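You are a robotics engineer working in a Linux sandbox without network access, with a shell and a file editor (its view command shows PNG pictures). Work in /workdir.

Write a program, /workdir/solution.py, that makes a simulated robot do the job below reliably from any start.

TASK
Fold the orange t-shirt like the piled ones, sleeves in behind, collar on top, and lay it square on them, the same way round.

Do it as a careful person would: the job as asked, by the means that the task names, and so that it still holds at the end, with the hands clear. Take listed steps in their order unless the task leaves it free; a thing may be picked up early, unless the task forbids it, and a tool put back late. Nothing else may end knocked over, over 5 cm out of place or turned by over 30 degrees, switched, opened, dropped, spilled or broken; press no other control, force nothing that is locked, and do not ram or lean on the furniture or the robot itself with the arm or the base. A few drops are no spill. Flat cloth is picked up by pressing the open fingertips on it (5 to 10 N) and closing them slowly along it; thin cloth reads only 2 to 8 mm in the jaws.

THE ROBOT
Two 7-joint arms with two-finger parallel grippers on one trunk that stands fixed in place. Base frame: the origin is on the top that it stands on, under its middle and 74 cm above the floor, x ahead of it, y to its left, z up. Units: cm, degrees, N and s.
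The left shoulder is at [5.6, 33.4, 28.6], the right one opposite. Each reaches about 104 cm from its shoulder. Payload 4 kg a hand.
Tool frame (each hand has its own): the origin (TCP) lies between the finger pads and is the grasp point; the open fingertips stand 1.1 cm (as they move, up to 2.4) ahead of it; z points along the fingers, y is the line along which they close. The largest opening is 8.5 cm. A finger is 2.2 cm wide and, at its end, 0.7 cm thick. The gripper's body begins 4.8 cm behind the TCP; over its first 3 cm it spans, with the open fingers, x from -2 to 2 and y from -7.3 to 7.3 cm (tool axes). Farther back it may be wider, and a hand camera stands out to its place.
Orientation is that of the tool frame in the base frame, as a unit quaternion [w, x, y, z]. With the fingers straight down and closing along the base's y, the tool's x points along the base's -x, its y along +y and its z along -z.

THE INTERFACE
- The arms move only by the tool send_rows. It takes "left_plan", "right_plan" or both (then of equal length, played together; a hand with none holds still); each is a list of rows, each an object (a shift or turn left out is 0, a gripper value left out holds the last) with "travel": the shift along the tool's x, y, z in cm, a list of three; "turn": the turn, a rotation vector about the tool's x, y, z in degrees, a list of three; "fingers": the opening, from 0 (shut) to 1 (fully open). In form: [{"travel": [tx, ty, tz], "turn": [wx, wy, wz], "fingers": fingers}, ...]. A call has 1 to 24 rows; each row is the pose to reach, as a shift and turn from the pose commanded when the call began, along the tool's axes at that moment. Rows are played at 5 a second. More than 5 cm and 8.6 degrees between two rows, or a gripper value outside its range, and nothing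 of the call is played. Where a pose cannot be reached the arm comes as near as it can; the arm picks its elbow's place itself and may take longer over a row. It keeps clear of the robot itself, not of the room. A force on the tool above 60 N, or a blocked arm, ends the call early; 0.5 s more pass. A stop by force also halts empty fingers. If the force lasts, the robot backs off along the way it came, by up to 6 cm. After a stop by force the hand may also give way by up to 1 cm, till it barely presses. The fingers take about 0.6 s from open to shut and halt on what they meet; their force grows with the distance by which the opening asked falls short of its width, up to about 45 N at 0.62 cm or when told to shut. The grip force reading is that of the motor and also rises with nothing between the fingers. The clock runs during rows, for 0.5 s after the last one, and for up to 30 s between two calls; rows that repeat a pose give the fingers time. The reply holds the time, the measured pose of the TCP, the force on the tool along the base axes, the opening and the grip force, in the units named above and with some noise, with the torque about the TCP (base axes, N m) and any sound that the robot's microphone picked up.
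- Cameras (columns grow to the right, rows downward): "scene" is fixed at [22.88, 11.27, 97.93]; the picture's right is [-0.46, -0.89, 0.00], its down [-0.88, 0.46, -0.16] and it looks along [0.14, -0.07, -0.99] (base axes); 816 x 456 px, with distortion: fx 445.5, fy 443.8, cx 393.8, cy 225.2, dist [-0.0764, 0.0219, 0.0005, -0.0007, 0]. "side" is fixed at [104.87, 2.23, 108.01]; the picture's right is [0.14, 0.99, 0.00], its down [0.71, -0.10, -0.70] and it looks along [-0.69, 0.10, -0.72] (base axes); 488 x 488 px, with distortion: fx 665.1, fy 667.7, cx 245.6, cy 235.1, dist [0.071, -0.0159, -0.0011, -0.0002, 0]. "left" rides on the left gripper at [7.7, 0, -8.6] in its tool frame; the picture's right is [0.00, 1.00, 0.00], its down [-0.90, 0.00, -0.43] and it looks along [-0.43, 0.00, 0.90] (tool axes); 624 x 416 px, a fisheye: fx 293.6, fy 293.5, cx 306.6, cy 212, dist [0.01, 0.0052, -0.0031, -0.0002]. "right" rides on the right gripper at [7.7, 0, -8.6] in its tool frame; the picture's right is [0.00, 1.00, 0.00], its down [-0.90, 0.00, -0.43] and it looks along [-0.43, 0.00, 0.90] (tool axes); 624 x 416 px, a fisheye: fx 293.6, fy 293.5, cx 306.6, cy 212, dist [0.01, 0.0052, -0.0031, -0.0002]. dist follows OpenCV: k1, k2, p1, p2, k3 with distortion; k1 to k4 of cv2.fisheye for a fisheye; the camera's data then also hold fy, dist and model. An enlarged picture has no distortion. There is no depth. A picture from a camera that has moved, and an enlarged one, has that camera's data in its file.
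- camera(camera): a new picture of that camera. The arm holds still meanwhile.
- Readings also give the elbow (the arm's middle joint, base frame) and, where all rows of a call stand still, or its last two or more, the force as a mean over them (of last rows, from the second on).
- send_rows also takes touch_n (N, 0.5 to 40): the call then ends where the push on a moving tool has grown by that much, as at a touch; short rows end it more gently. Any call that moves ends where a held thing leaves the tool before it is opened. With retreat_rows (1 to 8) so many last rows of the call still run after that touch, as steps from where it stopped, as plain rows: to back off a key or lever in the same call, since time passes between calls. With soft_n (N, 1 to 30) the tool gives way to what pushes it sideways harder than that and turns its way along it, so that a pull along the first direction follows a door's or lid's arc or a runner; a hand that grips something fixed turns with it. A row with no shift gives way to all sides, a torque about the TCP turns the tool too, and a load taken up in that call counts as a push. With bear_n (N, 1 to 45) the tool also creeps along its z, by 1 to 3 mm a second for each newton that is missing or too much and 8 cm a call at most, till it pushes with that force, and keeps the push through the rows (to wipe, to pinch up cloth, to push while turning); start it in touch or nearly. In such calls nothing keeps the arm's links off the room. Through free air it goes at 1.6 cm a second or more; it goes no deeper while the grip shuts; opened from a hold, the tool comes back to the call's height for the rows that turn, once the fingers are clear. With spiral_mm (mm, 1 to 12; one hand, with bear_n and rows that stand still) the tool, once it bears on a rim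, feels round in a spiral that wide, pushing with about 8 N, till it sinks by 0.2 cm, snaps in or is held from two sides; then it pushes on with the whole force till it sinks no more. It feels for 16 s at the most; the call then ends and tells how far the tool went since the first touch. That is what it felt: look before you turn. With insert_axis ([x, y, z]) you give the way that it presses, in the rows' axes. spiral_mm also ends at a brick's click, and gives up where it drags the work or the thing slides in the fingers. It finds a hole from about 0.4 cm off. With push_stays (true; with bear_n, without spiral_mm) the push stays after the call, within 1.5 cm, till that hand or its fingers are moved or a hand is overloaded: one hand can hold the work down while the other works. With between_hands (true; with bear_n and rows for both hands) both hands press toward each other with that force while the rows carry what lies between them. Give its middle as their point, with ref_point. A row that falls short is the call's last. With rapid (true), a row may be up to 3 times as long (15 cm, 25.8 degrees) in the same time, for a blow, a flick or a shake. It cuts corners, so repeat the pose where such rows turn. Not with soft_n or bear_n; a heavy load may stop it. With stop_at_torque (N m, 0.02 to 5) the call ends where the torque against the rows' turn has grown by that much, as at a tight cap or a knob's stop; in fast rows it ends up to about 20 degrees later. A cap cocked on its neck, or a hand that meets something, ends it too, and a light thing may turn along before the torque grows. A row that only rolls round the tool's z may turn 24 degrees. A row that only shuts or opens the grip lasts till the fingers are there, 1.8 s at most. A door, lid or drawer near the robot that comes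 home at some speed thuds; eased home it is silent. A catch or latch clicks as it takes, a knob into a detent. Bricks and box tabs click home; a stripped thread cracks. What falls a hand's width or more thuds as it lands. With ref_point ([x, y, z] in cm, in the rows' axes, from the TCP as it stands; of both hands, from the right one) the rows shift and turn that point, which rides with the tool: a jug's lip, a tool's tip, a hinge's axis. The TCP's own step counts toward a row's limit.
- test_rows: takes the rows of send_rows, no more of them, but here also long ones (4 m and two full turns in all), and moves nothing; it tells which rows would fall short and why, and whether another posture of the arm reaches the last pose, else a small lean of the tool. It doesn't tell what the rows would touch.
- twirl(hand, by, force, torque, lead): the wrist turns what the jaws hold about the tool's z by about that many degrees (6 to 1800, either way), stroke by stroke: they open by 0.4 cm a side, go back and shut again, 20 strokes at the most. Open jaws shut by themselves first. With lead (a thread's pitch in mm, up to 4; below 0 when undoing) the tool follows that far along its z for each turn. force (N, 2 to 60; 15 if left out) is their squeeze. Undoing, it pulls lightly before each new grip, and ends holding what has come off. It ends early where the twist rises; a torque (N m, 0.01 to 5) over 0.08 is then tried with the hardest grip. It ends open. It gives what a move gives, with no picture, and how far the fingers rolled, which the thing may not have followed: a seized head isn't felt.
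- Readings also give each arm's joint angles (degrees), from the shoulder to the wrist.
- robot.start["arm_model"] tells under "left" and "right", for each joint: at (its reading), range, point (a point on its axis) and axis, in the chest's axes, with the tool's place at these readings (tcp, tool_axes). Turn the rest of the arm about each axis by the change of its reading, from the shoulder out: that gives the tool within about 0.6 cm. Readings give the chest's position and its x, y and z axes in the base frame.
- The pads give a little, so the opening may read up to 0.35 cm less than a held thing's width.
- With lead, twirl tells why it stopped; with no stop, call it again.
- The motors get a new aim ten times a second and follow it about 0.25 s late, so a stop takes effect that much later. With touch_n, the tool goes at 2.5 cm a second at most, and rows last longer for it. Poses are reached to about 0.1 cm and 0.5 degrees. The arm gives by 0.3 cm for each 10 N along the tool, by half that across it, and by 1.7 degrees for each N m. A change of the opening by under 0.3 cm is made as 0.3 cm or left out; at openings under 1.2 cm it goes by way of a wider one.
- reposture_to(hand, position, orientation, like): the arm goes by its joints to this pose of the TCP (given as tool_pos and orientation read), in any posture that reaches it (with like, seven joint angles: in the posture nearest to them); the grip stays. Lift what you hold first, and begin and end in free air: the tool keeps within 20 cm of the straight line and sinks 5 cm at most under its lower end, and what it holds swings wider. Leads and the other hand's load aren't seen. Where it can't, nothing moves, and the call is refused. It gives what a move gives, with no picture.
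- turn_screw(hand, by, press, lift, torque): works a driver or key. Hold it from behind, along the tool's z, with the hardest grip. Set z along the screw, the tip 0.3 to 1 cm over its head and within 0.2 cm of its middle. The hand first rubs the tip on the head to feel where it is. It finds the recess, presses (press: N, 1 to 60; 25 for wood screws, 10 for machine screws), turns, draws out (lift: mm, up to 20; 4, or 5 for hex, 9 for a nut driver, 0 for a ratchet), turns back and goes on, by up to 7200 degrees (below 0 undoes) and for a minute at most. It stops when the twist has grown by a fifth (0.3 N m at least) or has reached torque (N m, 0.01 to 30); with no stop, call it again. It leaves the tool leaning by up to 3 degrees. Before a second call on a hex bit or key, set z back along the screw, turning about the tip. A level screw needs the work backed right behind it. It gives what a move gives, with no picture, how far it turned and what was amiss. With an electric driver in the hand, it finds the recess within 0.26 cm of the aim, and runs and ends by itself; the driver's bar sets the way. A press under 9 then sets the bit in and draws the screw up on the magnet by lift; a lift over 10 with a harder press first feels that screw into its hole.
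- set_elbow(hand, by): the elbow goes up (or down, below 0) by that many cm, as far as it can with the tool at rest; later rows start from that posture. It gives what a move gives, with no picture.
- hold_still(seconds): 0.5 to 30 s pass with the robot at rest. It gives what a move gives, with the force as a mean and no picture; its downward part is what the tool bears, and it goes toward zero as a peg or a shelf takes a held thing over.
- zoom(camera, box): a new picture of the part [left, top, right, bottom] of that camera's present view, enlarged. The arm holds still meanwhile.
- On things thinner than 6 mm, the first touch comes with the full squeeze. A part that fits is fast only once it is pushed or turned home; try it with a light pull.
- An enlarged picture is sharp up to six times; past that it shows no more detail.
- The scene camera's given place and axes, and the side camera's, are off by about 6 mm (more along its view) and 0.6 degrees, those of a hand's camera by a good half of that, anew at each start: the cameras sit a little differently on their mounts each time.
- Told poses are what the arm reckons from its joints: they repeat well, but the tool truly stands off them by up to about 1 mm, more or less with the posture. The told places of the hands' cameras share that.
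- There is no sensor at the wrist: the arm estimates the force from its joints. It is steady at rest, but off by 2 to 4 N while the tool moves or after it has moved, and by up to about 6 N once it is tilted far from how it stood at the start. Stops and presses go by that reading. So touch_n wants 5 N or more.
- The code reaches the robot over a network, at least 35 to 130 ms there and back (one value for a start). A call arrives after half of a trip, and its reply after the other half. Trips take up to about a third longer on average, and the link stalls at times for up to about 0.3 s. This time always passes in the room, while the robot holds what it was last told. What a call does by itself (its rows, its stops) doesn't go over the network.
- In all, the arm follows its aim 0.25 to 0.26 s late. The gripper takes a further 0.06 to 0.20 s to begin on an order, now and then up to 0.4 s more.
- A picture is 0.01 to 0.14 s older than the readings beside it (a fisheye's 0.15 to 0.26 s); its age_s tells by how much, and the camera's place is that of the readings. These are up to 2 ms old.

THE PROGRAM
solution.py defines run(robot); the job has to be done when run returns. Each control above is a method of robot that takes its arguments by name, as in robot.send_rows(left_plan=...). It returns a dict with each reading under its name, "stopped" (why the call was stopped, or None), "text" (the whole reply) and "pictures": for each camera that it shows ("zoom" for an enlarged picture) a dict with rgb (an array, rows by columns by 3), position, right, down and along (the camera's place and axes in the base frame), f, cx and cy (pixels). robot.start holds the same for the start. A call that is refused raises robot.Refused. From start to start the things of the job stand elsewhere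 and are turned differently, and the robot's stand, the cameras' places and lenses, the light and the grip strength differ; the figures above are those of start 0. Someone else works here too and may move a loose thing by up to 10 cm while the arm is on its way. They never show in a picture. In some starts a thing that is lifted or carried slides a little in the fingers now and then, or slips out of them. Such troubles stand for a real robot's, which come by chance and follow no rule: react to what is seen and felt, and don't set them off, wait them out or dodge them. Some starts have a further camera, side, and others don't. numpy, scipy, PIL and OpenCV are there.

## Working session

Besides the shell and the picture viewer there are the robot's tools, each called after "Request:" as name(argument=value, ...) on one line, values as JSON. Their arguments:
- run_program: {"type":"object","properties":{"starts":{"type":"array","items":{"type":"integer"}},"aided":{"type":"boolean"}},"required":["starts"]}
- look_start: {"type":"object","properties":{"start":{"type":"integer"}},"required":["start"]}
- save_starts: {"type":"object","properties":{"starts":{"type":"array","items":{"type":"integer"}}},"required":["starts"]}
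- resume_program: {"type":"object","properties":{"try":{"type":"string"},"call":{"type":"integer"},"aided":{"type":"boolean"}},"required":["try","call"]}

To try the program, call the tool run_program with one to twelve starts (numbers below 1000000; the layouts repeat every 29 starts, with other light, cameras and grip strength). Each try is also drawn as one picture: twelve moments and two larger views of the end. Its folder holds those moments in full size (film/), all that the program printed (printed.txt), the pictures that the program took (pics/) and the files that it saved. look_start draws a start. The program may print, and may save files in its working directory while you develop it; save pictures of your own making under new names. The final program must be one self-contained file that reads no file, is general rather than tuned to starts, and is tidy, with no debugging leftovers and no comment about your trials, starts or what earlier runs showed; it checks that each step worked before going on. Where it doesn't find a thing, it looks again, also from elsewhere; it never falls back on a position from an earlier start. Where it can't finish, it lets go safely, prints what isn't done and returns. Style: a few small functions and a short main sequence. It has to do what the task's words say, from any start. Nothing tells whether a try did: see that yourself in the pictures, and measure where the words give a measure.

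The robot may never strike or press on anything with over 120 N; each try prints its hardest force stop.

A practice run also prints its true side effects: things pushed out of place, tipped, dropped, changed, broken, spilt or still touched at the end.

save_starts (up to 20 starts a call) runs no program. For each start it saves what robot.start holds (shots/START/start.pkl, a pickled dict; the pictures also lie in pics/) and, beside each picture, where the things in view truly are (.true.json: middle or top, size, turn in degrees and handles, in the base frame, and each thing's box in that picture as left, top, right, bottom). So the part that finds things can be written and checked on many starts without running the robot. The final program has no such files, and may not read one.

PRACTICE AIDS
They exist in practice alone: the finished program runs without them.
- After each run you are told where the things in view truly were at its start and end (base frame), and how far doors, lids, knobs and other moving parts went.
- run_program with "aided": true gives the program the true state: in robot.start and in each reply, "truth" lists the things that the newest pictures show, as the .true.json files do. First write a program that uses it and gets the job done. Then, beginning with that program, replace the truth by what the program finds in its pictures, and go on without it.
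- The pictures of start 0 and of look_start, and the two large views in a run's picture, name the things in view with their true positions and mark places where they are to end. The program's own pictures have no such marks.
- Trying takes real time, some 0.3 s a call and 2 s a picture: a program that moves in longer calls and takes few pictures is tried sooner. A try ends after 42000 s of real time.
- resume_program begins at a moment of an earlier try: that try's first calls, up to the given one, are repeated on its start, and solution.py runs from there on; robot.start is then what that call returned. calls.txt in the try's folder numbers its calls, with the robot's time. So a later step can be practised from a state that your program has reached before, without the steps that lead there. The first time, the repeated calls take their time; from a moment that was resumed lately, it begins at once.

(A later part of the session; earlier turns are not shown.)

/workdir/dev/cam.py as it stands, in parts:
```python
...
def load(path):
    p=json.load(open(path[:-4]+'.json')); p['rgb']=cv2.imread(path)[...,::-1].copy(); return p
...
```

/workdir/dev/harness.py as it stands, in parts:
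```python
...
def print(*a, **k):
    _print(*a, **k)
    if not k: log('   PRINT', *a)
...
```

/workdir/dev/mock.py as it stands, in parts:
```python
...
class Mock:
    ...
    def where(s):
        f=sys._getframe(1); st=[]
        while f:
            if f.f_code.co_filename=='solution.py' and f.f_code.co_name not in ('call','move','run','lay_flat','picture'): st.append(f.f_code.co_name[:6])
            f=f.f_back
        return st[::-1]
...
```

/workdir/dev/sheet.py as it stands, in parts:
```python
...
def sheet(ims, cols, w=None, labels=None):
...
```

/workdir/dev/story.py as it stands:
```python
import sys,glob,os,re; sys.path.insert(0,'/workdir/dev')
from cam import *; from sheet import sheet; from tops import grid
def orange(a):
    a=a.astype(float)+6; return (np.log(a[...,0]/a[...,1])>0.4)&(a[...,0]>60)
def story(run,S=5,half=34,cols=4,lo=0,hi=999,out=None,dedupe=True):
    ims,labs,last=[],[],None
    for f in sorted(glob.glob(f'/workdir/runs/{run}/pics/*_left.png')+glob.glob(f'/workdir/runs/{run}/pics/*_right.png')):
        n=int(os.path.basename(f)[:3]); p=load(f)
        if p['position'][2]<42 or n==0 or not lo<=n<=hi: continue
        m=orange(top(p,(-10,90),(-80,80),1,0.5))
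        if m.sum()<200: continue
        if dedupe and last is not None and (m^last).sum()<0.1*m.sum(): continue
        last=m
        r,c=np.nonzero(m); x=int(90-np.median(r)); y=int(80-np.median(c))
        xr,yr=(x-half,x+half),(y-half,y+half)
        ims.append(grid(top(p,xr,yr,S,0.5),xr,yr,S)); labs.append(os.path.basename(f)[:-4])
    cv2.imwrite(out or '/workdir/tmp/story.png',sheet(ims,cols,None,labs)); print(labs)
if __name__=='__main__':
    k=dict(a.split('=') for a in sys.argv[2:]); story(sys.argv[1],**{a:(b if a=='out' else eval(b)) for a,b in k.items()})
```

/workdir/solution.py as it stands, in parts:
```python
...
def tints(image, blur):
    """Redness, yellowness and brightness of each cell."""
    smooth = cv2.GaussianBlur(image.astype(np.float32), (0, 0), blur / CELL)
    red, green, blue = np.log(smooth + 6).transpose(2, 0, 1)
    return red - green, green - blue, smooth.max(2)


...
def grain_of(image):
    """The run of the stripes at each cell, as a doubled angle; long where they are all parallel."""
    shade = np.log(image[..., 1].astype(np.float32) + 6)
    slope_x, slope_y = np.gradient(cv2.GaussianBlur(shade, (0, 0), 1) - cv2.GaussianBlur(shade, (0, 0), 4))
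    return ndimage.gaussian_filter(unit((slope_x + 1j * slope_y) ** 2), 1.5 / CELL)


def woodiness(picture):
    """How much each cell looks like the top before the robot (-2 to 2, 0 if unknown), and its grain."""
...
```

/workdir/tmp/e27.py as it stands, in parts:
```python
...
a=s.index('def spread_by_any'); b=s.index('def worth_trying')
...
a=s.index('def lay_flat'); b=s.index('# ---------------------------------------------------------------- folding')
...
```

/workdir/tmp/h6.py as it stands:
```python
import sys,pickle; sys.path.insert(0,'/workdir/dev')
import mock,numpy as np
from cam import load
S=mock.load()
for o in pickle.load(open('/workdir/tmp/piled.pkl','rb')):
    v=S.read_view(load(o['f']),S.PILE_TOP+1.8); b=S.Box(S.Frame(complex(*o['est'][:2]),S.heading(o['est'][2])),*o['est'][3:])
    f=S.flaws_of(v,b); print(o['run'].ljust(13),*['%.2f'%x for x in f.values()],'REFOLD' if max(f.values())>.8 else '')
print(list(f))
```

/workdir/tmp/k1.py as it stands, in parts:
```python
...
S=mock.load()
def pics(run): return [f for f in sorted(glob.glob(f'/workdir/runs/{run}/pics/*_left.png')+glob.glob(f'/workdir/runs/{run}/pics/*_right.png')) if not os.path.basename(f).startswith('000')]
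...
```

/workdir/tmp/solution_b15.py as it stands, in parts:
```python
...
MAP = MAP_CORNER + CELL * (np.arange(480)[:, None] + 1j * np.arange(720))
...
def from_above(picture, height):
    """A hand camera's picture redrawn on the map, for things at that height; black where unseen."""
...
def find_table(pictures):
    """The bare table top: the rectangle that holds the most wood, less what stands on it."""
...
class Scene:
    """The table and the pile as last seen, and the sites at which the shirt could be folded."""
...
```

View /workdir/tmp/a.png

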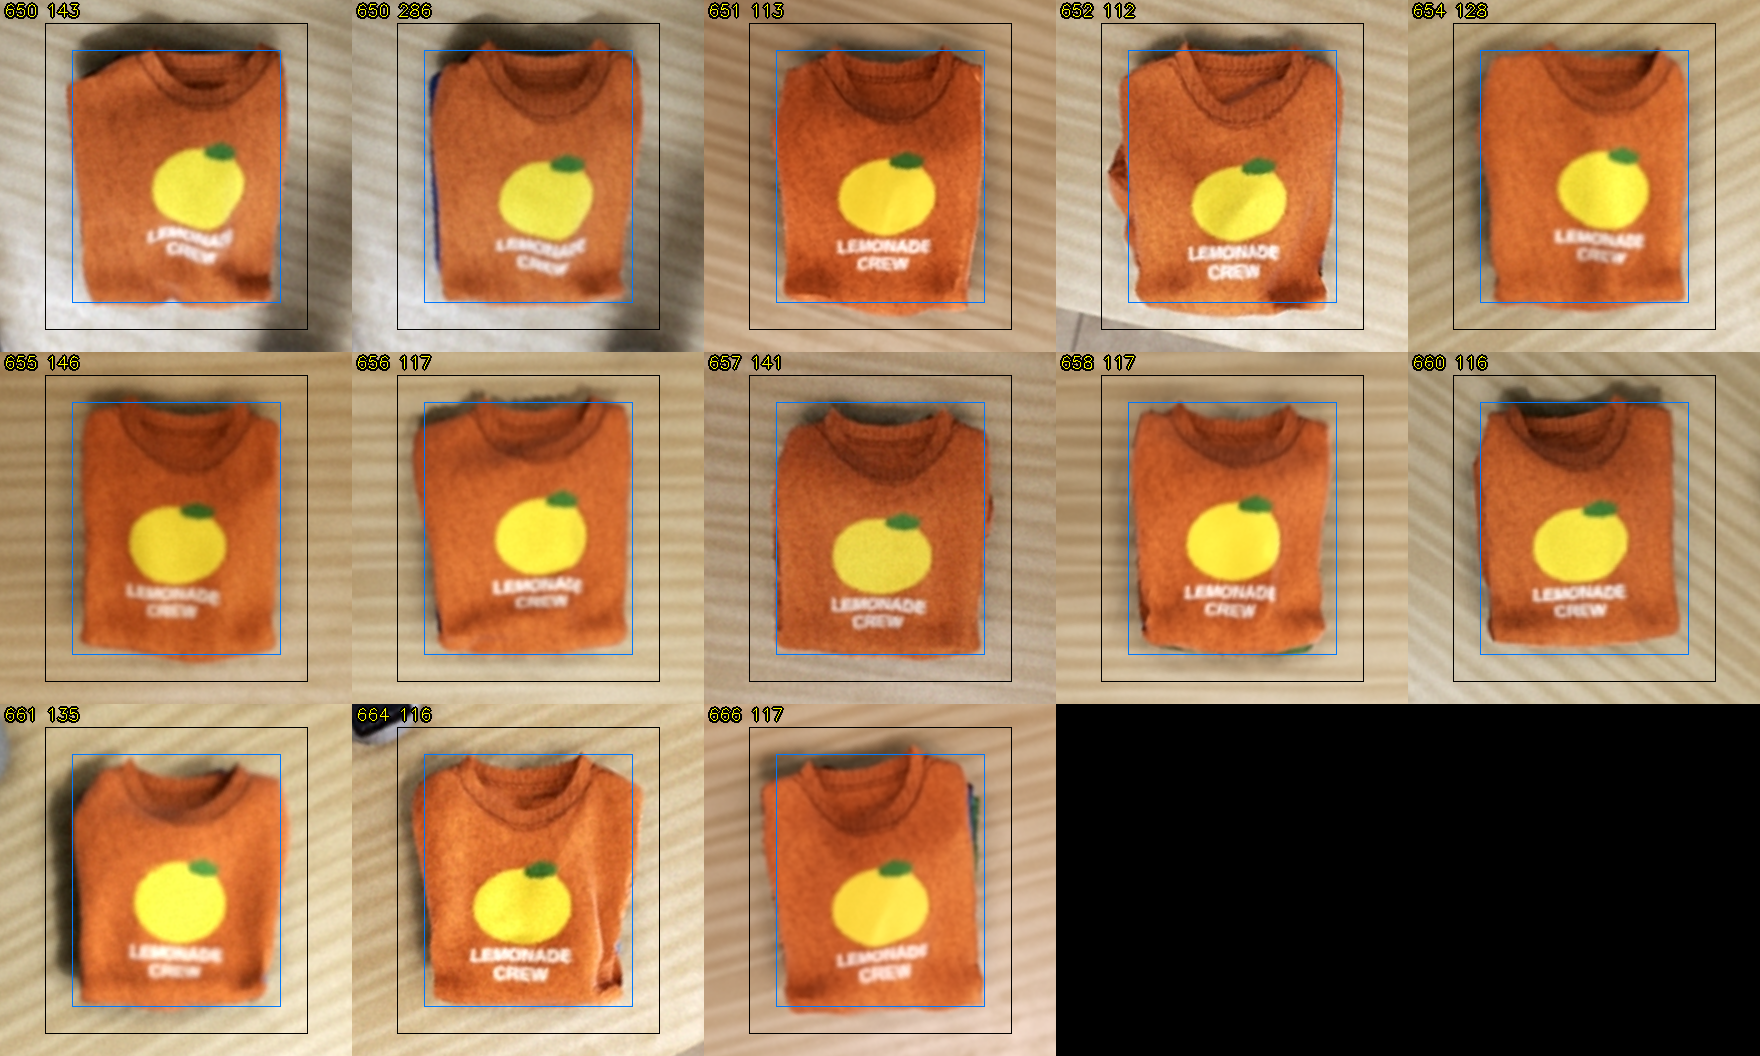

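```bash
cd /workdir && python3 tmp/h6.py; cat runs/027_start650/printed.txt; ls runs/027_start650 runs/027_start650/film
```

```text
027_start650  0.27 0.43 0.60 0.20 0.53 0.50 1.19 0.00 REFOLD
027_start650  0.40 0.48 0.48 0.19 0.53 0.22 0.28 0.00 
027_start651  0.54 0.66 0.55 0.28 0.61 0.30 0.55 0.00 
027_start652  0.60 0.76 0.72 0.43 0.73 0.44 0.60 0.00 
027_start654  0.37 0.66 0.54 0.36 0.52 0.43 0.66 0.00 
027_start655  0.33 0.60 0.18 0.32 0.47 0.20 0.17 0.00 
027_start656  0.43 0.42 0.74 0.21 0.61 0.35 0.63 0.00 
027_start657  0.30 0.28 0.40 0.24 0.50 0.28 0.19 0.00 
027_start658  0.23 0.39 0.47 0.26 0.48 0.28 0.04 0.00 
027_start660  0.28 0.02 0.41 0.29 0.58 0.28 0.43 0.00 
027_start661  0.38 0.29 0.51 0.71 0.60 0.30 0.17 0.00 
027_start664  0.41 0.69 0.65 0.50 0.67 0.27 0.07 0.00 
027_start666  0.49 0.71 0.54 0.28 0.76 0.30 0.47 0.00 
['its edges are off those of the pile', 'its size is not that of the others', 'something sticks out', 'it is not smooth', 'it is not square', 'its front and collar do not show on top', 'its collar is off the middle', 'the pile shows beside it']
Folding again: its collar is off the middle
The shirt lies folded on the pile.
runs/027_start650:
calls.txt
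film
film.png
pics
printed.txt
solution.py

runs/027_start650/film:
00_0s.png
01_39s.png
02_66s.png
03_88s.png
04_121s.png
05_162s.png
06_205s.png
07_259s.png
08_335s.png
09_401s.png
10_504s.png
11_598s.png
```

View /workdir/runs/027_start650/film.png

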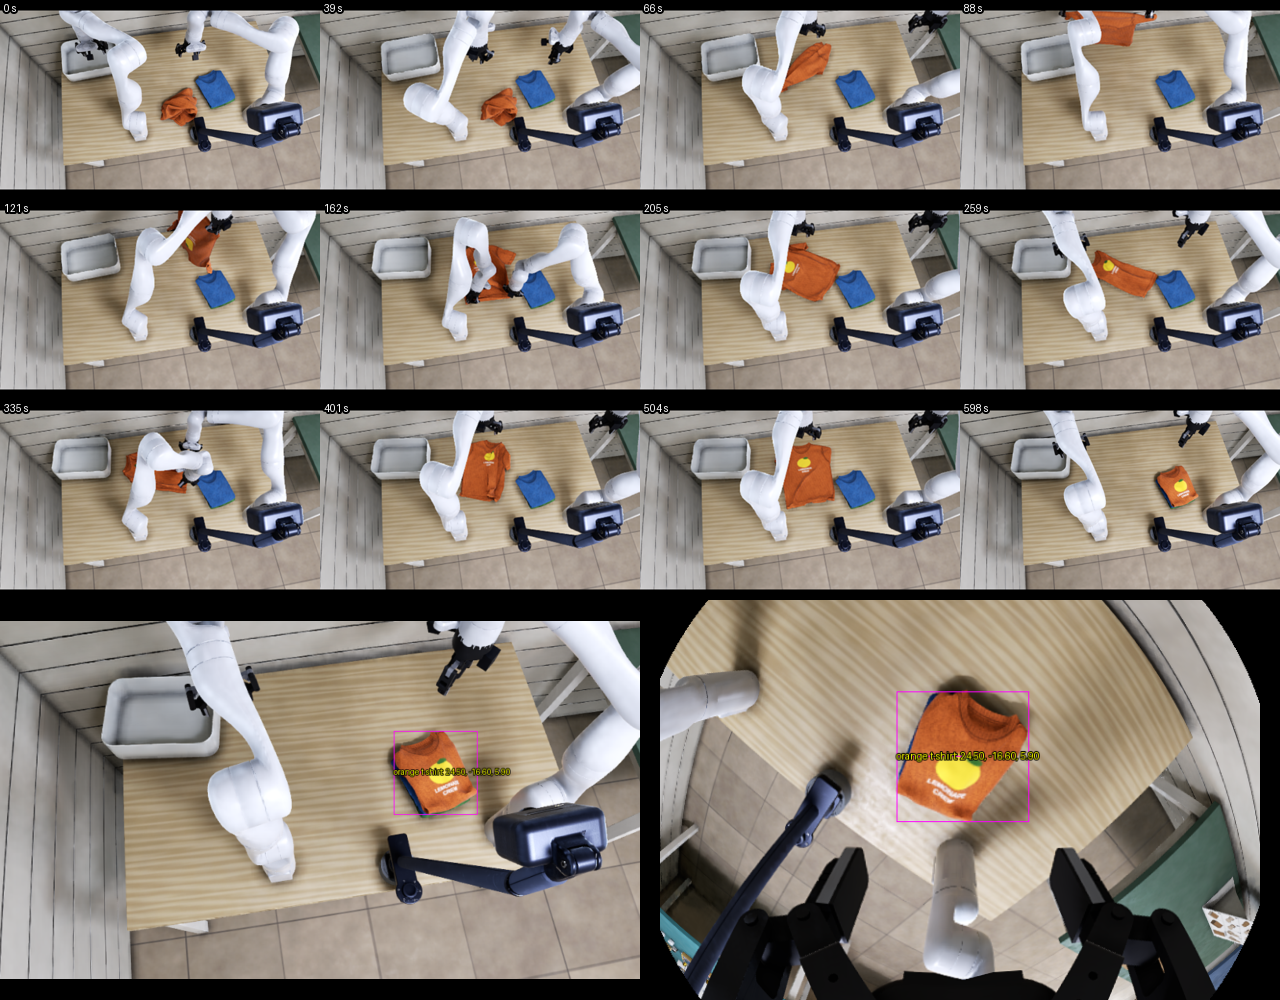

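```bash
cd /workdir && cat tmp/q5.py; sed -n 1,90p runs/027_start650/calls.txt | cut -c1-220; ls runs/027_start650/pics | head -80
```

```text
import sys; sys.path.insert(0,'/workdir/dev'); sys.path.insert(0,'/workdir/tmp')
from k1 import *
run=sys.argv[1]; F=pics(run); k=0; s=''
for l in open(f'/workdir/runs/{run}/calls.txt'):
    w=l.split()
    if len(w)<4 or not w[0].isdigit(): continue
    if w[3]=='camera':
        p=load(F[k])['position']; s+=('\n' if p[2]>42 else '')+' [%s %s %.0f,%.0f,%.0f]'%(w[1],os.path.basename(F[k])[:5],*p); k+=1
    else: s+=' '+w[3][0]
print(s)
1 8.0 s reposture_to
2 15.4 s reposture_to
3 15.5 s camera
4 15.6 s camera
5 18.2 s send_rows
6 18.3 s camera
7 32.7 s send_rows
8 35.1 s reposture_to
9 35.2 s camera
10 39.0 s send_rows
11 42.2 s send_rows
12 42.2 s camera
13 43.4 s send_rows
14 45.1 s send_rows
15 47.1 s send_rows
16 51.0 s send_rows
17 54.6 s send_rows
18 59.1 s send_rows
19 60.8 s send_rows
20 65.8 s send_rows
21 69.7 s reposture_to
22 69.8 s camera
23 75.0 s send_rows
24 75.1 s camera
25 75.2 s camera
26 76.4 s send_rows
27 78.1 s send_rows
28 79.8 s send_rows
29 81.9 s send_rows
30 85.9 s send_rows
31 87.8 s send_rows
32 88.9 s hold_still
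33 92.5 s send_rows
34 95.2 s send_rows
35 99.8 s send_rows
36 99.9 s camera
37 106.2 s send_rows
38 106.2 s camera
39 106.3 s camera
40 107.7 s send_rows
41 109.5 s send_rows
42 111.2 s send_rows
43 112.7 s send_rows
44 116.6 s send_rows
45 121.1 s send_rows
46 126.0 s send_rows
47 127.8 s send_rows
48 134.0 s send_rows
49 134.1 s camera
50 141.7 s send_rows
51 141.8 s camera
52 141.9 s camera
53 143.9 s send_rows
54 145.6 s send_rows
55 147.5 s send_rows
56 149.1 s send_rows
57 153.6 s send_rows
58 158.1 s send_rows
59 162.3 s send_rows
60 165.0 s send_rows
61 168.9 s send_rows
62 172.3 s reposture_to
63 172.5 s camera
64 179.1 s send_rows
65 179.1 s camera
66 179.2 s camera
67 180.6 s send_rows
68 182.2 s send_rows
69 184.1 s send_rows
70 185.7 s send_rows
71 190.8 s send_rows
72 194.8 s send_rows
73 197.6 s send_rows
74 201.9 s send_rows
75 201.9 s camera
76 205.1 s send_rows
77 205.2 s camera
78 210.3 s send_rows
79 210.4 s camera
80 210.5 s camera
81 212.5 s send_rows
82 214.2 s send_rows
83 215.9 s send_rows
84 217.5 s send_rows
85 220.1 s send_rows
86 222.9 s send_rows
87 225.4 s send_rows
88 230.3 s send_rows
89 230.4 s camera
90 234.8 s send_rows
000_left.json
000_left.png
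000_right.json
000_right.png
000_scene.json
000_scene.png
000_side.json
000_side.png
005_left.json
005_left.png
006_right.json
006_right.png
008_right.json
008_right.png
012_left.json
012_left.png
016_right.json
016_right.png
030_left.json
030_left.png
033_left.json
033_left.png
034_right.json
034_right.png
048_left.json
048_left.png
051_left.json
051_left.png
052_right.json
052_right.png
065_left.json
065_left.png
068_left.json
068_left.png
069_right.json
069_right.png
083_left.json
083_left.png
085_left.json
085_left.png
086_right.json
086_right.png
097_left.json
097_left.png
099_left.json
099_left.png
102_left.json
102_left.png
103_right.json
103_right.png
114_left.json
114_left.png
116_left.json
116_left.png
117_right.json
117_right.png
127_left.json
127_left.png
130_right.json
130_right.png
132_left.json
132_left.png
133_right.json
133_right.png
143_right.json
143_right.png
146_left.json
146_left.png
147_right.json
147_right.png
161_left.json
161_left.png
164_left.json
164_left.png
165_right.json
165_right.png
181_left.json
181_left.png
184_left.json
184_left.png
```

```bash
cd /workdir && cat dev/stories.py; ls dev tmp/*.py | head -150
```

```text
import sys; sys.path.insert(0,'/workdir/dev')
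from story import *
k=dict(S=2.7,half=34,cols=8,lo=9); out='/workdir/tmp/a.png'; ims=[]
for a in sys.argv[1:]:
    if a.startswith('out='): out=a[4:]
    elif '=' in a: k[a.split('=')[0]]=eval(a.split('=')[1])
for r in sys.argv[1:]:
    if '=' not in r: story(r,**k,out='/workdir/tmp/s.png'); ims.append(cv2.imread('/workdir/tmp/s.png'))
W=max(i.shape[1] for i in ims); cv2.imwrite(out,np.vstack([np.pad(i,((0,6),(0,W-i.shape[1]),(0,0))) for i in ims]))
tmp/b1.py
tmp/b2.py
tmp/b3.py
tmp/b4.py
tmp/built.py
tmp/c1.py
tmp/c2.py
tmp/c3.py
tmp/c4.py
tmp/d_job_A.py
tmp/e.py
tmp/e1.py
tmp/e2.py
tmp/e26.py
tmp/e27.py
tmp/e28.py
tmp/e3.py
tmp/e4.py
tmp/f1.py
tmp/f10.py
tmp/f11.py
tmp/f12.py
tmp/f13.py
tmp/f2.py
tmp/f3.py
tmp/f4.py
tmp/f5.py
tmp/f6.py
tmp/f7.py
tmp/f8.py
tmp/f9.py
tmp/g1.py
tmp/g2.py
tmp/g3.py
tmp/g4.py
tmp/g5.py
tmp/h1.py
tmp/h2.py
tmp/h3.py
tmp/h4.py
tmp/h5.py
tmp/h6.py
tmp/h7.py
tmp/i1.py
tmp/i2.py
tmp/i3.py
tmp/i4.py
tmp/ik2.py
tmp/j1.py
tmp/j2.py
tmp/j3.py
tmp/j4.py
tmp/j5.py
tmp/j6.py
tmp/j7.py
tmp/k1.py
tmp/k10.py
tmp/k2.py
tmp/k3.py
tmp/k4.py
tmp/k5.py
tmp/k6.py
tmp/k7.py
tmp/k8.py
tmp/k9.py
tmp/m1.py
tmp/m2.py
tmp/m3.py
tmp/m4.py
tmp/m5.py
tmp/m6.py
tmp/n1.py
tmp/n2.py
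tmp/p1.py
tmp/p10.py
tmp/p11.py
tmp/p12.py
tmp/p2.py
tmp/p3.py
tmp/p4.py
tmp/p5.py
tmp/p6.py
tmp/p7.py
tmp/p8.py
tmp/p9.py
tmp/q1.py
tmp/q2.py
tmp/q3.py
tmp/q4.py
tmp/q5.py
tmp/q6.py
tmp/q7.py
tmp/r1.py
tmp/r2.py
tmp/r3.py
tmp/sol_b3.py
tmp/solution_b13.py
tmp/solution_b15.py
tmp/sq.py
tmp/t1.py
tmp/t10.py
tmp/t11.py
tmp/t12.py
tmp/t13.py
tmp/t2.py
tmp/t3.py
tmp/t4.py
tmp/t5.py
tmp/t6.py
tmp/t7.py
tmp/t8.py
tmp/t9.py
tmp/v.py
tmp/z.py

dev:
base0.py
base1.py
bench.py
brief.py
build.py
cam.py
cloth.py
e1.py
e2.py
e3.py
e4.py
edit.py
fin.py
harness.py
ideal.py
ids.py
ik.py
jit.py
kin.py
lg.py
mock.py
mock0.py
mock1.py
q.py
replay.py
rows.py
sheet.py
stories.py
story.py
strips.py
tops.py
variants.py
world.py
```

```bash
cd /workdir && cat dev/cam.py dev/fin.py | head -80; cat > tmp/u1.py <<'E'
import sys; sys.path.insert(0,'/workdir/dev'); sys.path.insert(0,'/workdir/tmp')
from k1 import *
run='027_start650'
P=[load(f'/workdir/runs/{run}/pics/{n}.png') for n in ('005_left','006_right')]
sc=S.Scene(P)
def top(p,h=0):
    im=S.from_above(p,h).copy()
    for m,c in ((sc.edge>0,(0,255,0)),(sc.foreign,(255,0,0))):
        cs=cv2.findContours(m.astype(np.uint8),cv2.RETR_LIST,cv2.CHAIN_APPROX_NONE)[0]; cv2.drawContours(im,cs,-1,c,1)
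    return cv2.cvtColor(im[::-1,::-1],cv2.COLOR_RGB2BGR)[40:440,20:520]
names=['005_left','030_left','048_left','051_left','065_left','068_left','083_left','085_left','097_left']
ims=[np.ascontiguousarray(top(load(f'/workdir/runs/{run}/pics/{n}.png'))) for n in names]
cv2.imwrite('/workdir/tmp/a.png',sheet(ims,3,None,names))
E
python3 tmp/u1.py
```

```text
import numpy as np, cv2, json, pickle
def project(pic, P):
    P=np.asarray(P,float); d=P-np.asarray(pic['position'])
    x=d@np.asarray(pic['right']); y=d@np.asarray(pic['down']); z=d@np.asarray(pic['along'])
    fy=pic.get('fy',pic['f']); k=pic.get('dist'); 
    if pic.get('model')=='fisheye':
        r=np.hypot(x,y)+1e-9; t=np.arctan2(r,z); t2=t*t
        td=t*(1+t2*(k[0]+t2*(k[1]+t2*(k[2]+t2*k[3]))))
        u,v=x/r*td,y/r*td; ok=t<1.15
    else:
        ok=z>1; z=np.maximum(z,1e-3); u,v=x/z,y/z; r2=u*u+v*v; ok&=r2<2.0
        if k is not None and len(k):
            s=1+r2*(k[0]+r2*(k[1]+r2*k[4]))
            u,v=u*s+2*k[2]*u*v+k[3]*(r2+2*u*u), v*s+k[2]*(r2+2*v*v)+2*k[3]*u*v
    px=np.stack([u*pic['f']+pic['cx'],v*fy+pic['cy']],-1)
    return np.where(ok[...,None],px,-1e4)
def top(pic,xr=(-50,100),yr=(-90,90),s=3,z=0):
    xs=np.arange(xr[1],xr[0],-1/s); ys=np.arange(yr[1],yr[0],-1/s)
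    X,Y=np.meshgrid(xs,ys,indexing='ij'); P=np.stack([X,Y,np.full_like(X,z)],-1)
    px=project(pic,P).astype(np.float32)
    return cv2.remap(pic['rgb'],px[...,0],px[...,1],cv2.INTER_CUBIC)
def load(path):
    p=json.load(open(path[:-4]+'.json')); p['rgb']=cv2.imread(path)[...,::-1].copy(); return p
def start(i): return pickle.load(open(f'/workdir/shots/{i}/start.pkl','rb'))
import sys,glob,os,re,json; sys.path.insert(0,'/workdir/dev')
from cam import *; from sheet import sheet
heading=lambda d:np.exp(1j*np.radians(d))
def pile_of(run):
    i=int(run.split('start')[1])%29; b=[t for t in json.load(open(f'/workdir/shots/{i}/pics/000_scene.true.json'))['things'] if 'blue' in t['name']][0]
    return complex(*b['centre'][:2]),heading(b['yaw']+90)
def rect(p,o,a,z,S=11,half=17):
    g=(half-(np.arange(2*half*S)+.5)/S); W=o+a*(g[:,None]+1j*g[None]); uv=project(p,np.dstack([W.real,W.imag,np.full(W.shape,z)])).astype(np.float32)
    return cv2.remap(p['rgb'],uv[...,0],uv[...,1],cv2.INTER_CUBIC)[...,::-1].copy()
def boxes(im,S=11,half=17):
    for m,c in ((0,(255,120,0)),(2.5,(0,0,0))): cv2.rectangle(im,(round(S*(half-9.45-m)),round(S*(half-11.45-m))),(round(S*(half+9.45+m)),round(S*(half+11.45+m))),c,1)
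    return im
def crop(p,c,r=20,N=374):
    u=project(p,np.array([c]))[0]; d=np.linalg.norm(np.array(c)-p['position']); k=r/d*p['f']; M=np.float32([[N/2/k,0,N/2-u[0]*N/2/k],[0,N/2/k,N/2-u[1]*N/2/k]]); return cv2.warpAffine(p['rgb'],M,(N,N),flags=cv2.INTER_CUBIC)[...,::-1].copy()
if __name__=='__main__':
    ims=[];labs=[]
    for run in sys.argv[1:]:
        o,a=pile_of(run); F=[f for f in sorted(glob.glob(f'/workdir/runs/{run}/pics/*.png'))]; last=lambda pat,k=1:load([f for f in F if re.search(pat,f)][-k])
        ims+=[boxes(rect(last('left|right'),o,a,5.5)),crop(last('side',3),[o.real+10*a.real,o.imag+10*a.imag,16],24),crop(last('side',2),[o.real,o.imag,6]),crop(last('side'),[o.real,o.imag,6])]; labs+=[run,'','','']
    cv2.imwrite('/workdir/tmp/a.png',sheet(ims,4,None,labs))
```

View /workdir/tmp/a.png

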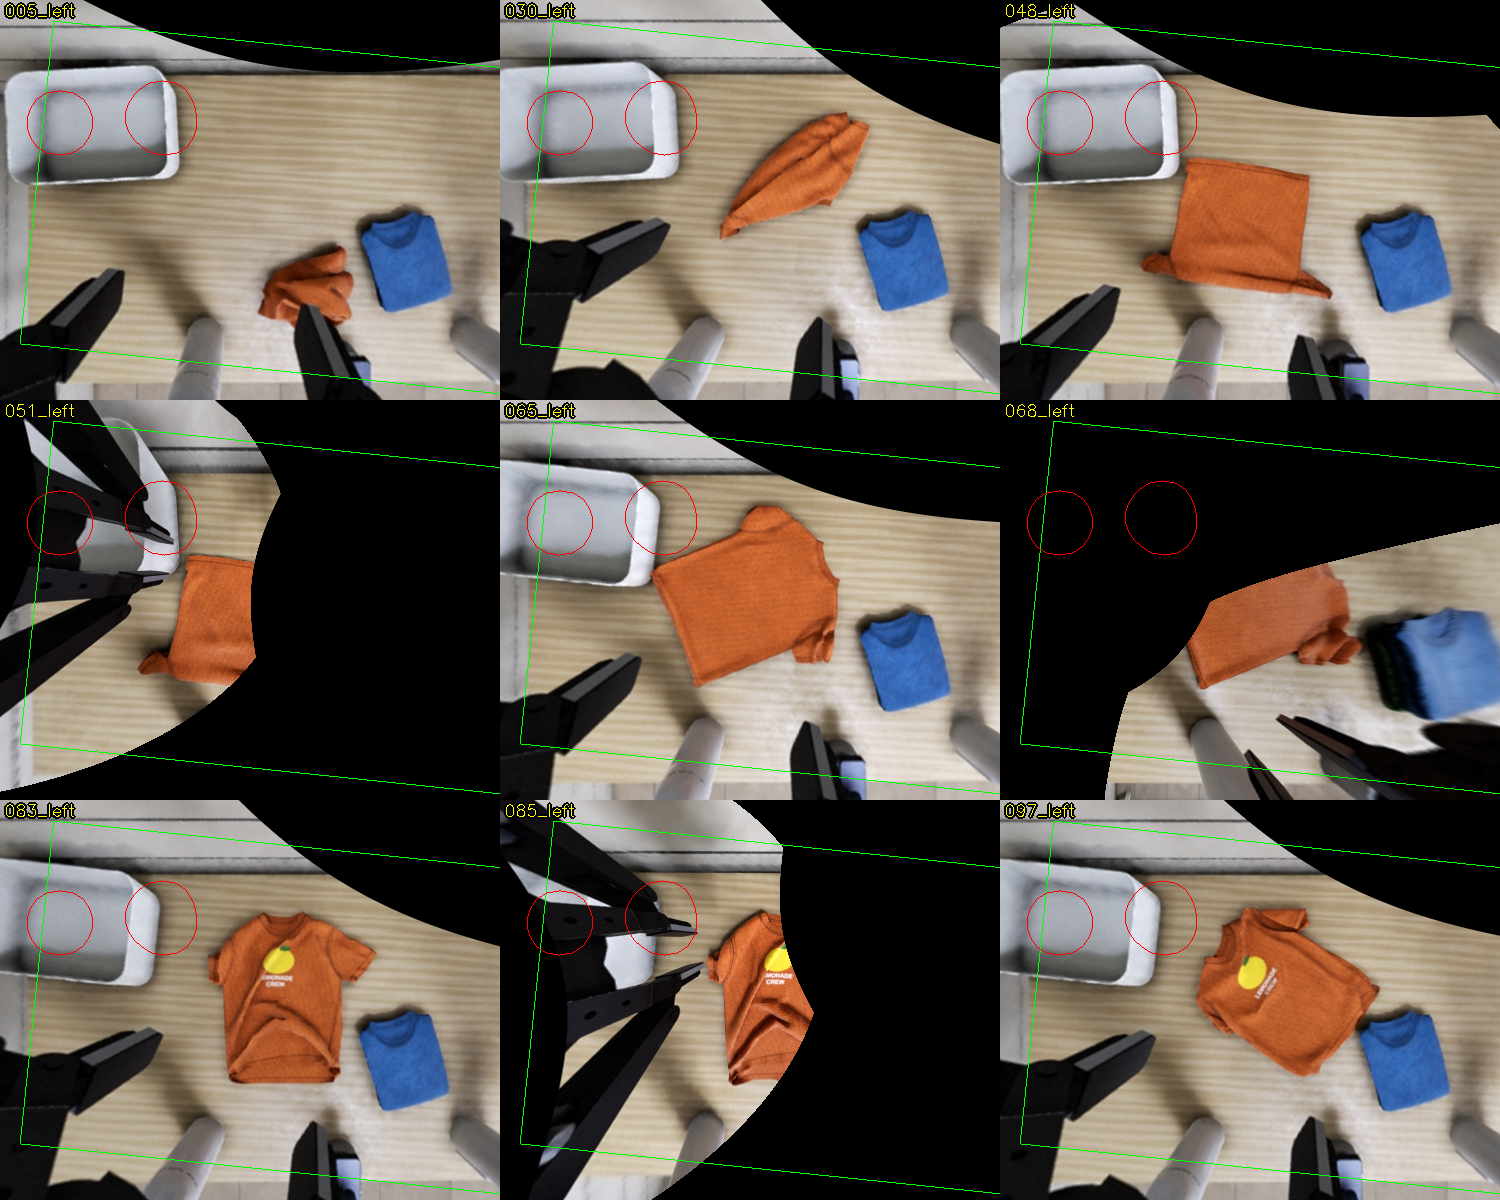

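View /workdir/runs/027_start650/film/04_121s.png

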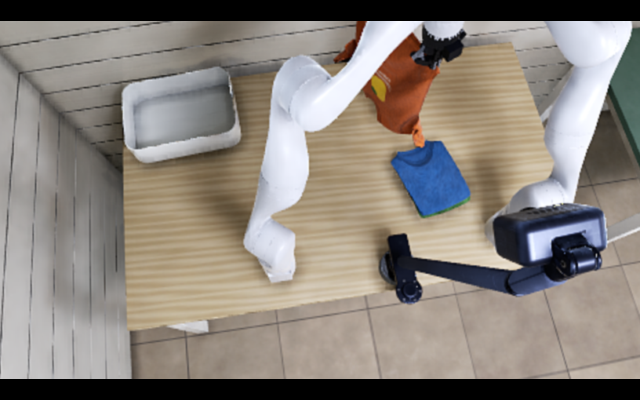

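```bash
cd /workdir && python3 - <<'E'
import json,glob,os
for i in range(29):
    seen={}
    for f in glob.glob(f'shots/{i}/pics/*.true.json'):
        for t in json.load(open(f))['things']: seen[t['name']]=t
    print(i,[(n,t['centre'][:2],t.get('size'),t.get('yaw')) for n,t in seen.items() if 't-shirt' not in n])
E
ls runs | wc -l; ls runs | sed 's/_start.*//' | sort | uniq -c | tr '\n' ' '; cat dev/tops.py | head -40; nproc
```

```text
0 []
1 []
2 []
3 []
4 []
5 []
6 []
7 []
8 []
9 [('white laundry tub', [57.0, 67.0], [34.0, 24.0, 10.0], -87.0)]
10 []
11 []
12 [('white laundry tub', [57.0, 57.0], [34.0, 24.0, 10.0], -87.0)]
13 []
14 []
15 []
16 []
17 []
18 []
19 []
20 []
21 []
22 []
23 []
24 []
25 []
26 []
27 []
28 []
163
      1 003       1 004      12 005       2 006       6 008       1 009       1 010      12 011       6 012       6 013       6 014       6 015       6 016       6 017       6 018       6 019       1 020       6 021      12 022      12 023      12 024      12 025      12 026      12 027 import sys,glob; sys.path.insert(0,'/workdir/dev')
from cam import *; from sheet import sheet
def grid(a,xr,yr,S,step=10):
    a=a[...,::-1].copy()
    for x in range(int(np.ceil(xr[0]/step))*step,xr[1]+1,step):
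        for y in range(int(np.ceil(yr[0]/step))*step,yr[1]+1,step):
            cv2.drawMarker(a,(int((yr[1]-y)*S),int((xr[1]-x)*S)),(0,0,0),0,7,1)
    for x in range(int(np.ceil(xr[0]/step))*step,xr[1]+1,step): cv2.putText(a,str(x),(0,int((xr[1]-x)*S)+4),0,0.35,(255,0,0),1)
    for y in range(int(np.ceil(yr[0]/step))*step,yr[1]+1,step): cv2.putText(a,str(y),(int((yr[1]-y)*S)-6,a.shape[0]-3),0,0.35,(255,0,0),1)
    return a
if __name__=='__main__':
    out,cols,S=sys.argv[1],int(sys.argv[2]),float(sys.argv[3]); xr=tuple(map(int,sys.argv[4].split(','))); yr=tuple(map(int,sys.argv[5].split(',')))
    fs=sys.argv[6:]
    cv2.imwrite(out,sheet([grid(top(load(f),xr,yr,S,0.5),xr,yr,S) for f in fs],cols,None,[f.split('/')[1].split('start')[-1]+' '+f.split('/')[-1][:-4] for f in fs]))
2
```

```bash
cd /workdir && cat > tmp/u2.py <<'E'
"""survey pictures of all runs: collect"""
import sys; sys.path.insert(0,'/workdir/dev'); sys.path.insert(0,'/workdir/tmp')
from k1 import *
out=[]
for d in sorted(glob.glob('/workdir/runs/*_start*')):
    run=os.path.basename(d)
    try: st=int(run.split('start')[1].split('_')[0])
    except: continue
    F=pics(run)[:2]
    if len(F)<2: continue
    P=[json.load(open(f[:-4]+'.json')) for f in F]
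    if {os.path.basename(f)[4:-4] for f in F}=={'left','right'} and all(p['position'][2]>50 for p in P):
        out.append((run,st%29,sorted(F,key=lambda f:'right' in f)))
pickle.dump(out,open('/workdir/tmp/surveys.pkl','wb'))
print(len(out)); 
for o in out:
    if o[1] in (9,12): print(o[0],o[1],[np.round(json.load(open(f[:-4]+'.json'))['position']) for f in o[2]])
import collections; print(sorted(collections.Counter(o[1] for o in out).items()))
E
python3 tmp/u2.py
```

```text
132
011_start299 9 [array([43., 26., 60.]), array([ 43., -26.,  60.])]
011_start302 12 [array([43., 26., 60.]), array([ 43., -26.,  60.])]
013_start12 12 [array([43., 26., 60.]), array([ 43., -26.,  60.])]
013_start9 9 [array([43., 26., 60.]), array([ 43., -26.,  60.])]
014_start12 12 [array([43., 26., 60.]), array([ 43., -26.,  60.])]
015_start12 12 [array([43., 26., 60.]), array([ 43., -26.,  60.])]
016_start9 9 [array([45., 26., 60.]), array([ 45., -26.,  60.])]
022_start502 9 [array([45., 26., 60.]), array([ 45., -26.,  60.])]
022_start505 12 [array([45., 26., 60.]), array([ 45., -26.,  60.])]
023_start534 12 [array([45., 26., 60.]), array([ 45., -26.,  60.])]
024_start560 9 [array([45., 26., 60.]), array([ 45., -26.,  60.])]
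026_start618 9 [array([45., 26., 60.]), array([ 45., -26.,  60.])]
027_start650 12 [array([45., 26., 60.]), array([ 45., -26.,  60.])]
[(0, 6), (1, 5), (2, 5), (3, 5), (4, 3), (5, 4), (6, 4), (7, 5), (8, 3), (9, 6), (10, 3), (11, 3), (12, 7), (13, 6), (14, 2), (15, 8), (16, 6), (17, 5), (18, 5), (19, 3), (20, 5), (21, 4), (22, 4), (23, 6), (24, 3), (25, 5), (26, 6), (27, 2), (28, 3)]
```

```bash
cd /workdir && cat > tmp/u3.py <<'E'
"""draw table estimates: u3.py FILTER"""
import sys; sys.path.insert(0,'/workdir/dev'); sys.path.insert(0,'/workdir/tmp')
from k1 import *
SV=pickle.load(open('/workdir/tmp/surveys.pkl','rb'))
def job(o):
    P=[load(f) for f in o[2]]
    top,foreign=S.find_table(P)
    a,b=[S.from_above(p,0) for p in P]
    im=np.where((S.MAP.imag>0)[...,None],a,b).copy()
    for m,c in ((top,(0,255,0)),(foreign,(255,0,0))):
        cs=cv2.findContours(m.astype(np.uint8),cv2.RETR_LIST,cv2.CHAIN_APPROX_NONE)[0]; cv2.drawContours(im,cs,-1,c,2)
    return cv2.resize(cv2.cvtColor(im[::-1,::-1],cv2.COLOR_RGB2BGR)[40:440],None,fx=SC,fy=SC,interpolation=cv2.INTER_AREA)
SC=float(sys.argv[2]) if len(sys.argv)>2 else .6
if __name__=='__main__':
    sel=[o for k,o in enumerate(sorted(SV,key=lambda o:o[1])) if eval(sys.argv[1],dict(L=o[1],run=o[0],k=k))]
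    with Pool(2) as P: ims=P.map(job,sel)
    cv2.imwrite('/workdir/tmp/a.png',sheet(ims,int(1800/720/SC),None,['%s L%d'%o[:2] for o in sel]))
E
time python3 tmp/u3.py "L in (9,12)"
```

```text
real	0m2.837s
user	0m4.717s
sys	0m0.159s
```

View /workdir/tmp/a.png

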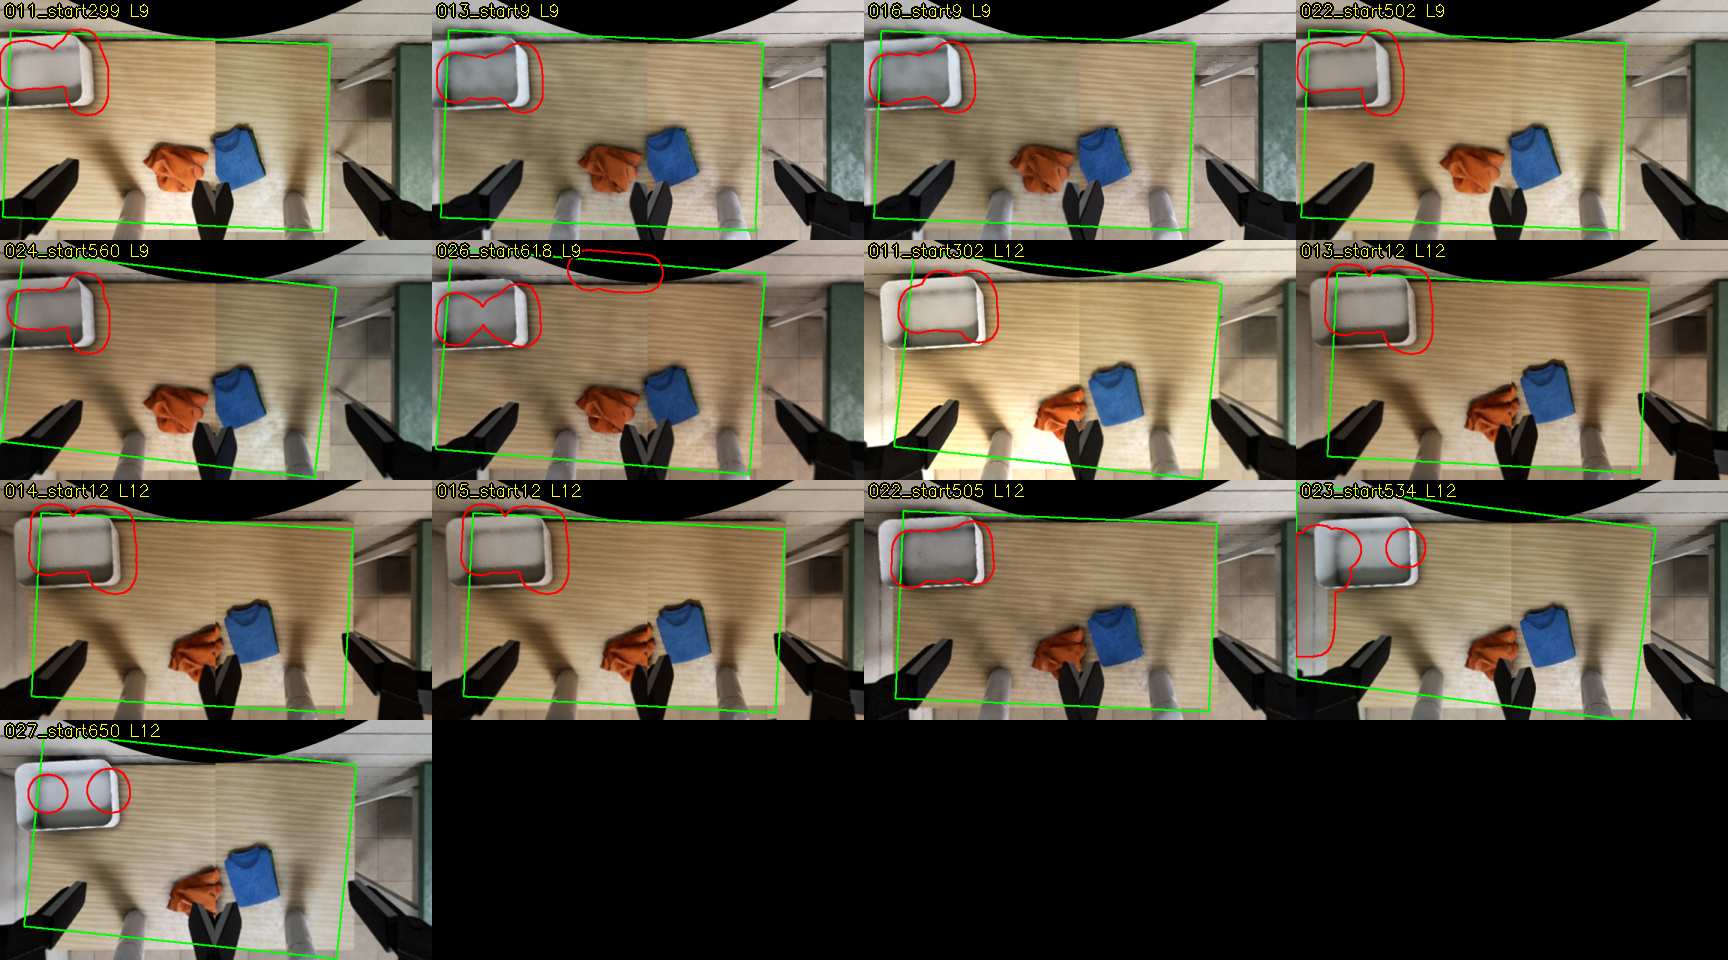

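```bash
cd /workdir; for d in runs/027_*; do echo $d $(stat -c '%y' $d/solution.py $d/film.png $d/calls.txt | cut -c12-19); done; cat > tmp/u4.py <<'E'
import sys; sys.path.insert(0,'/workdir/dev'); sys.path.insert(0,'/workdir/tmp')
from k1 import *
SV=pickle.load(open('/workdir/tmp/surveys.pkl','rb'))
ims=[];labs=[]
def show(a,lo,hi): return cv2.resize(cv2.applyColorMap(np.uint8(np.clip((a-lo)/(hi-lo),0,1)*255),cv2.COLORMAP_JET)[::-1,::-1][40:440],None,fx=.5,fy=.5)
for o in SV:
    if o[0] not in ('027_start650','023_start534','026_start618','011_start302','016_start9','022_start505'): continue
    P=[load(f) for f in o[2]]
    sc=[S.woodiness(p)[0] for p in P]
    im=S.from_above(P[0],0); r,y,b=S.tints(im,.7)
    smp=(np.abs(S.MAP-20)<25)&(b>55)&(np.abs(r-.15)<.2)
    ims+=[show(sc[0],-2,2),show(S.ndimage.gaussian_filter(np.max(sc,0),8),-2,2),show(y-np.percentile(y[smp],60),-.4,.1),show(r-np.percentile(r[smp],60),-.3,.1),show(np.abs(S.grain_of(im)),0,1)]
    labs+=[o[0],'smooth max','yellow','red','grain']
cv2.imwrite('/workdir/tmp/a.png',sheet(ims,5,None,labs))
E
python3 tmp/u4.py
```

```text
runs/027_start650 18:19:31 00:00:00 00:00:00
runs/027_start651 18:20:22 00:00:00 00:00:00
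runs/027_start652 18:19:31 00:00:00 00:00:00
runs/027_start654 18:20:17 00:00:00 00:00:00
runs/027_start655 18:19:31 00:00:00 00:00:00
runs/027_start656 18:19:31 00:00:00 00:00:00
runs/027_start657 18:19:32 00:00:00 00:00:00
runs/027_start658 18:20:22 00:00:00 00:00:00
runs/027_start660 18:20:22 00:00:00 00:00:00
runs/027_start661 18:20:23 00:00:00 00:00:00
runs/027_start664 18:20:22 00:00:00 00:00:00
runs/027_start666 18:19:32 00:00:00 00:00:00
```

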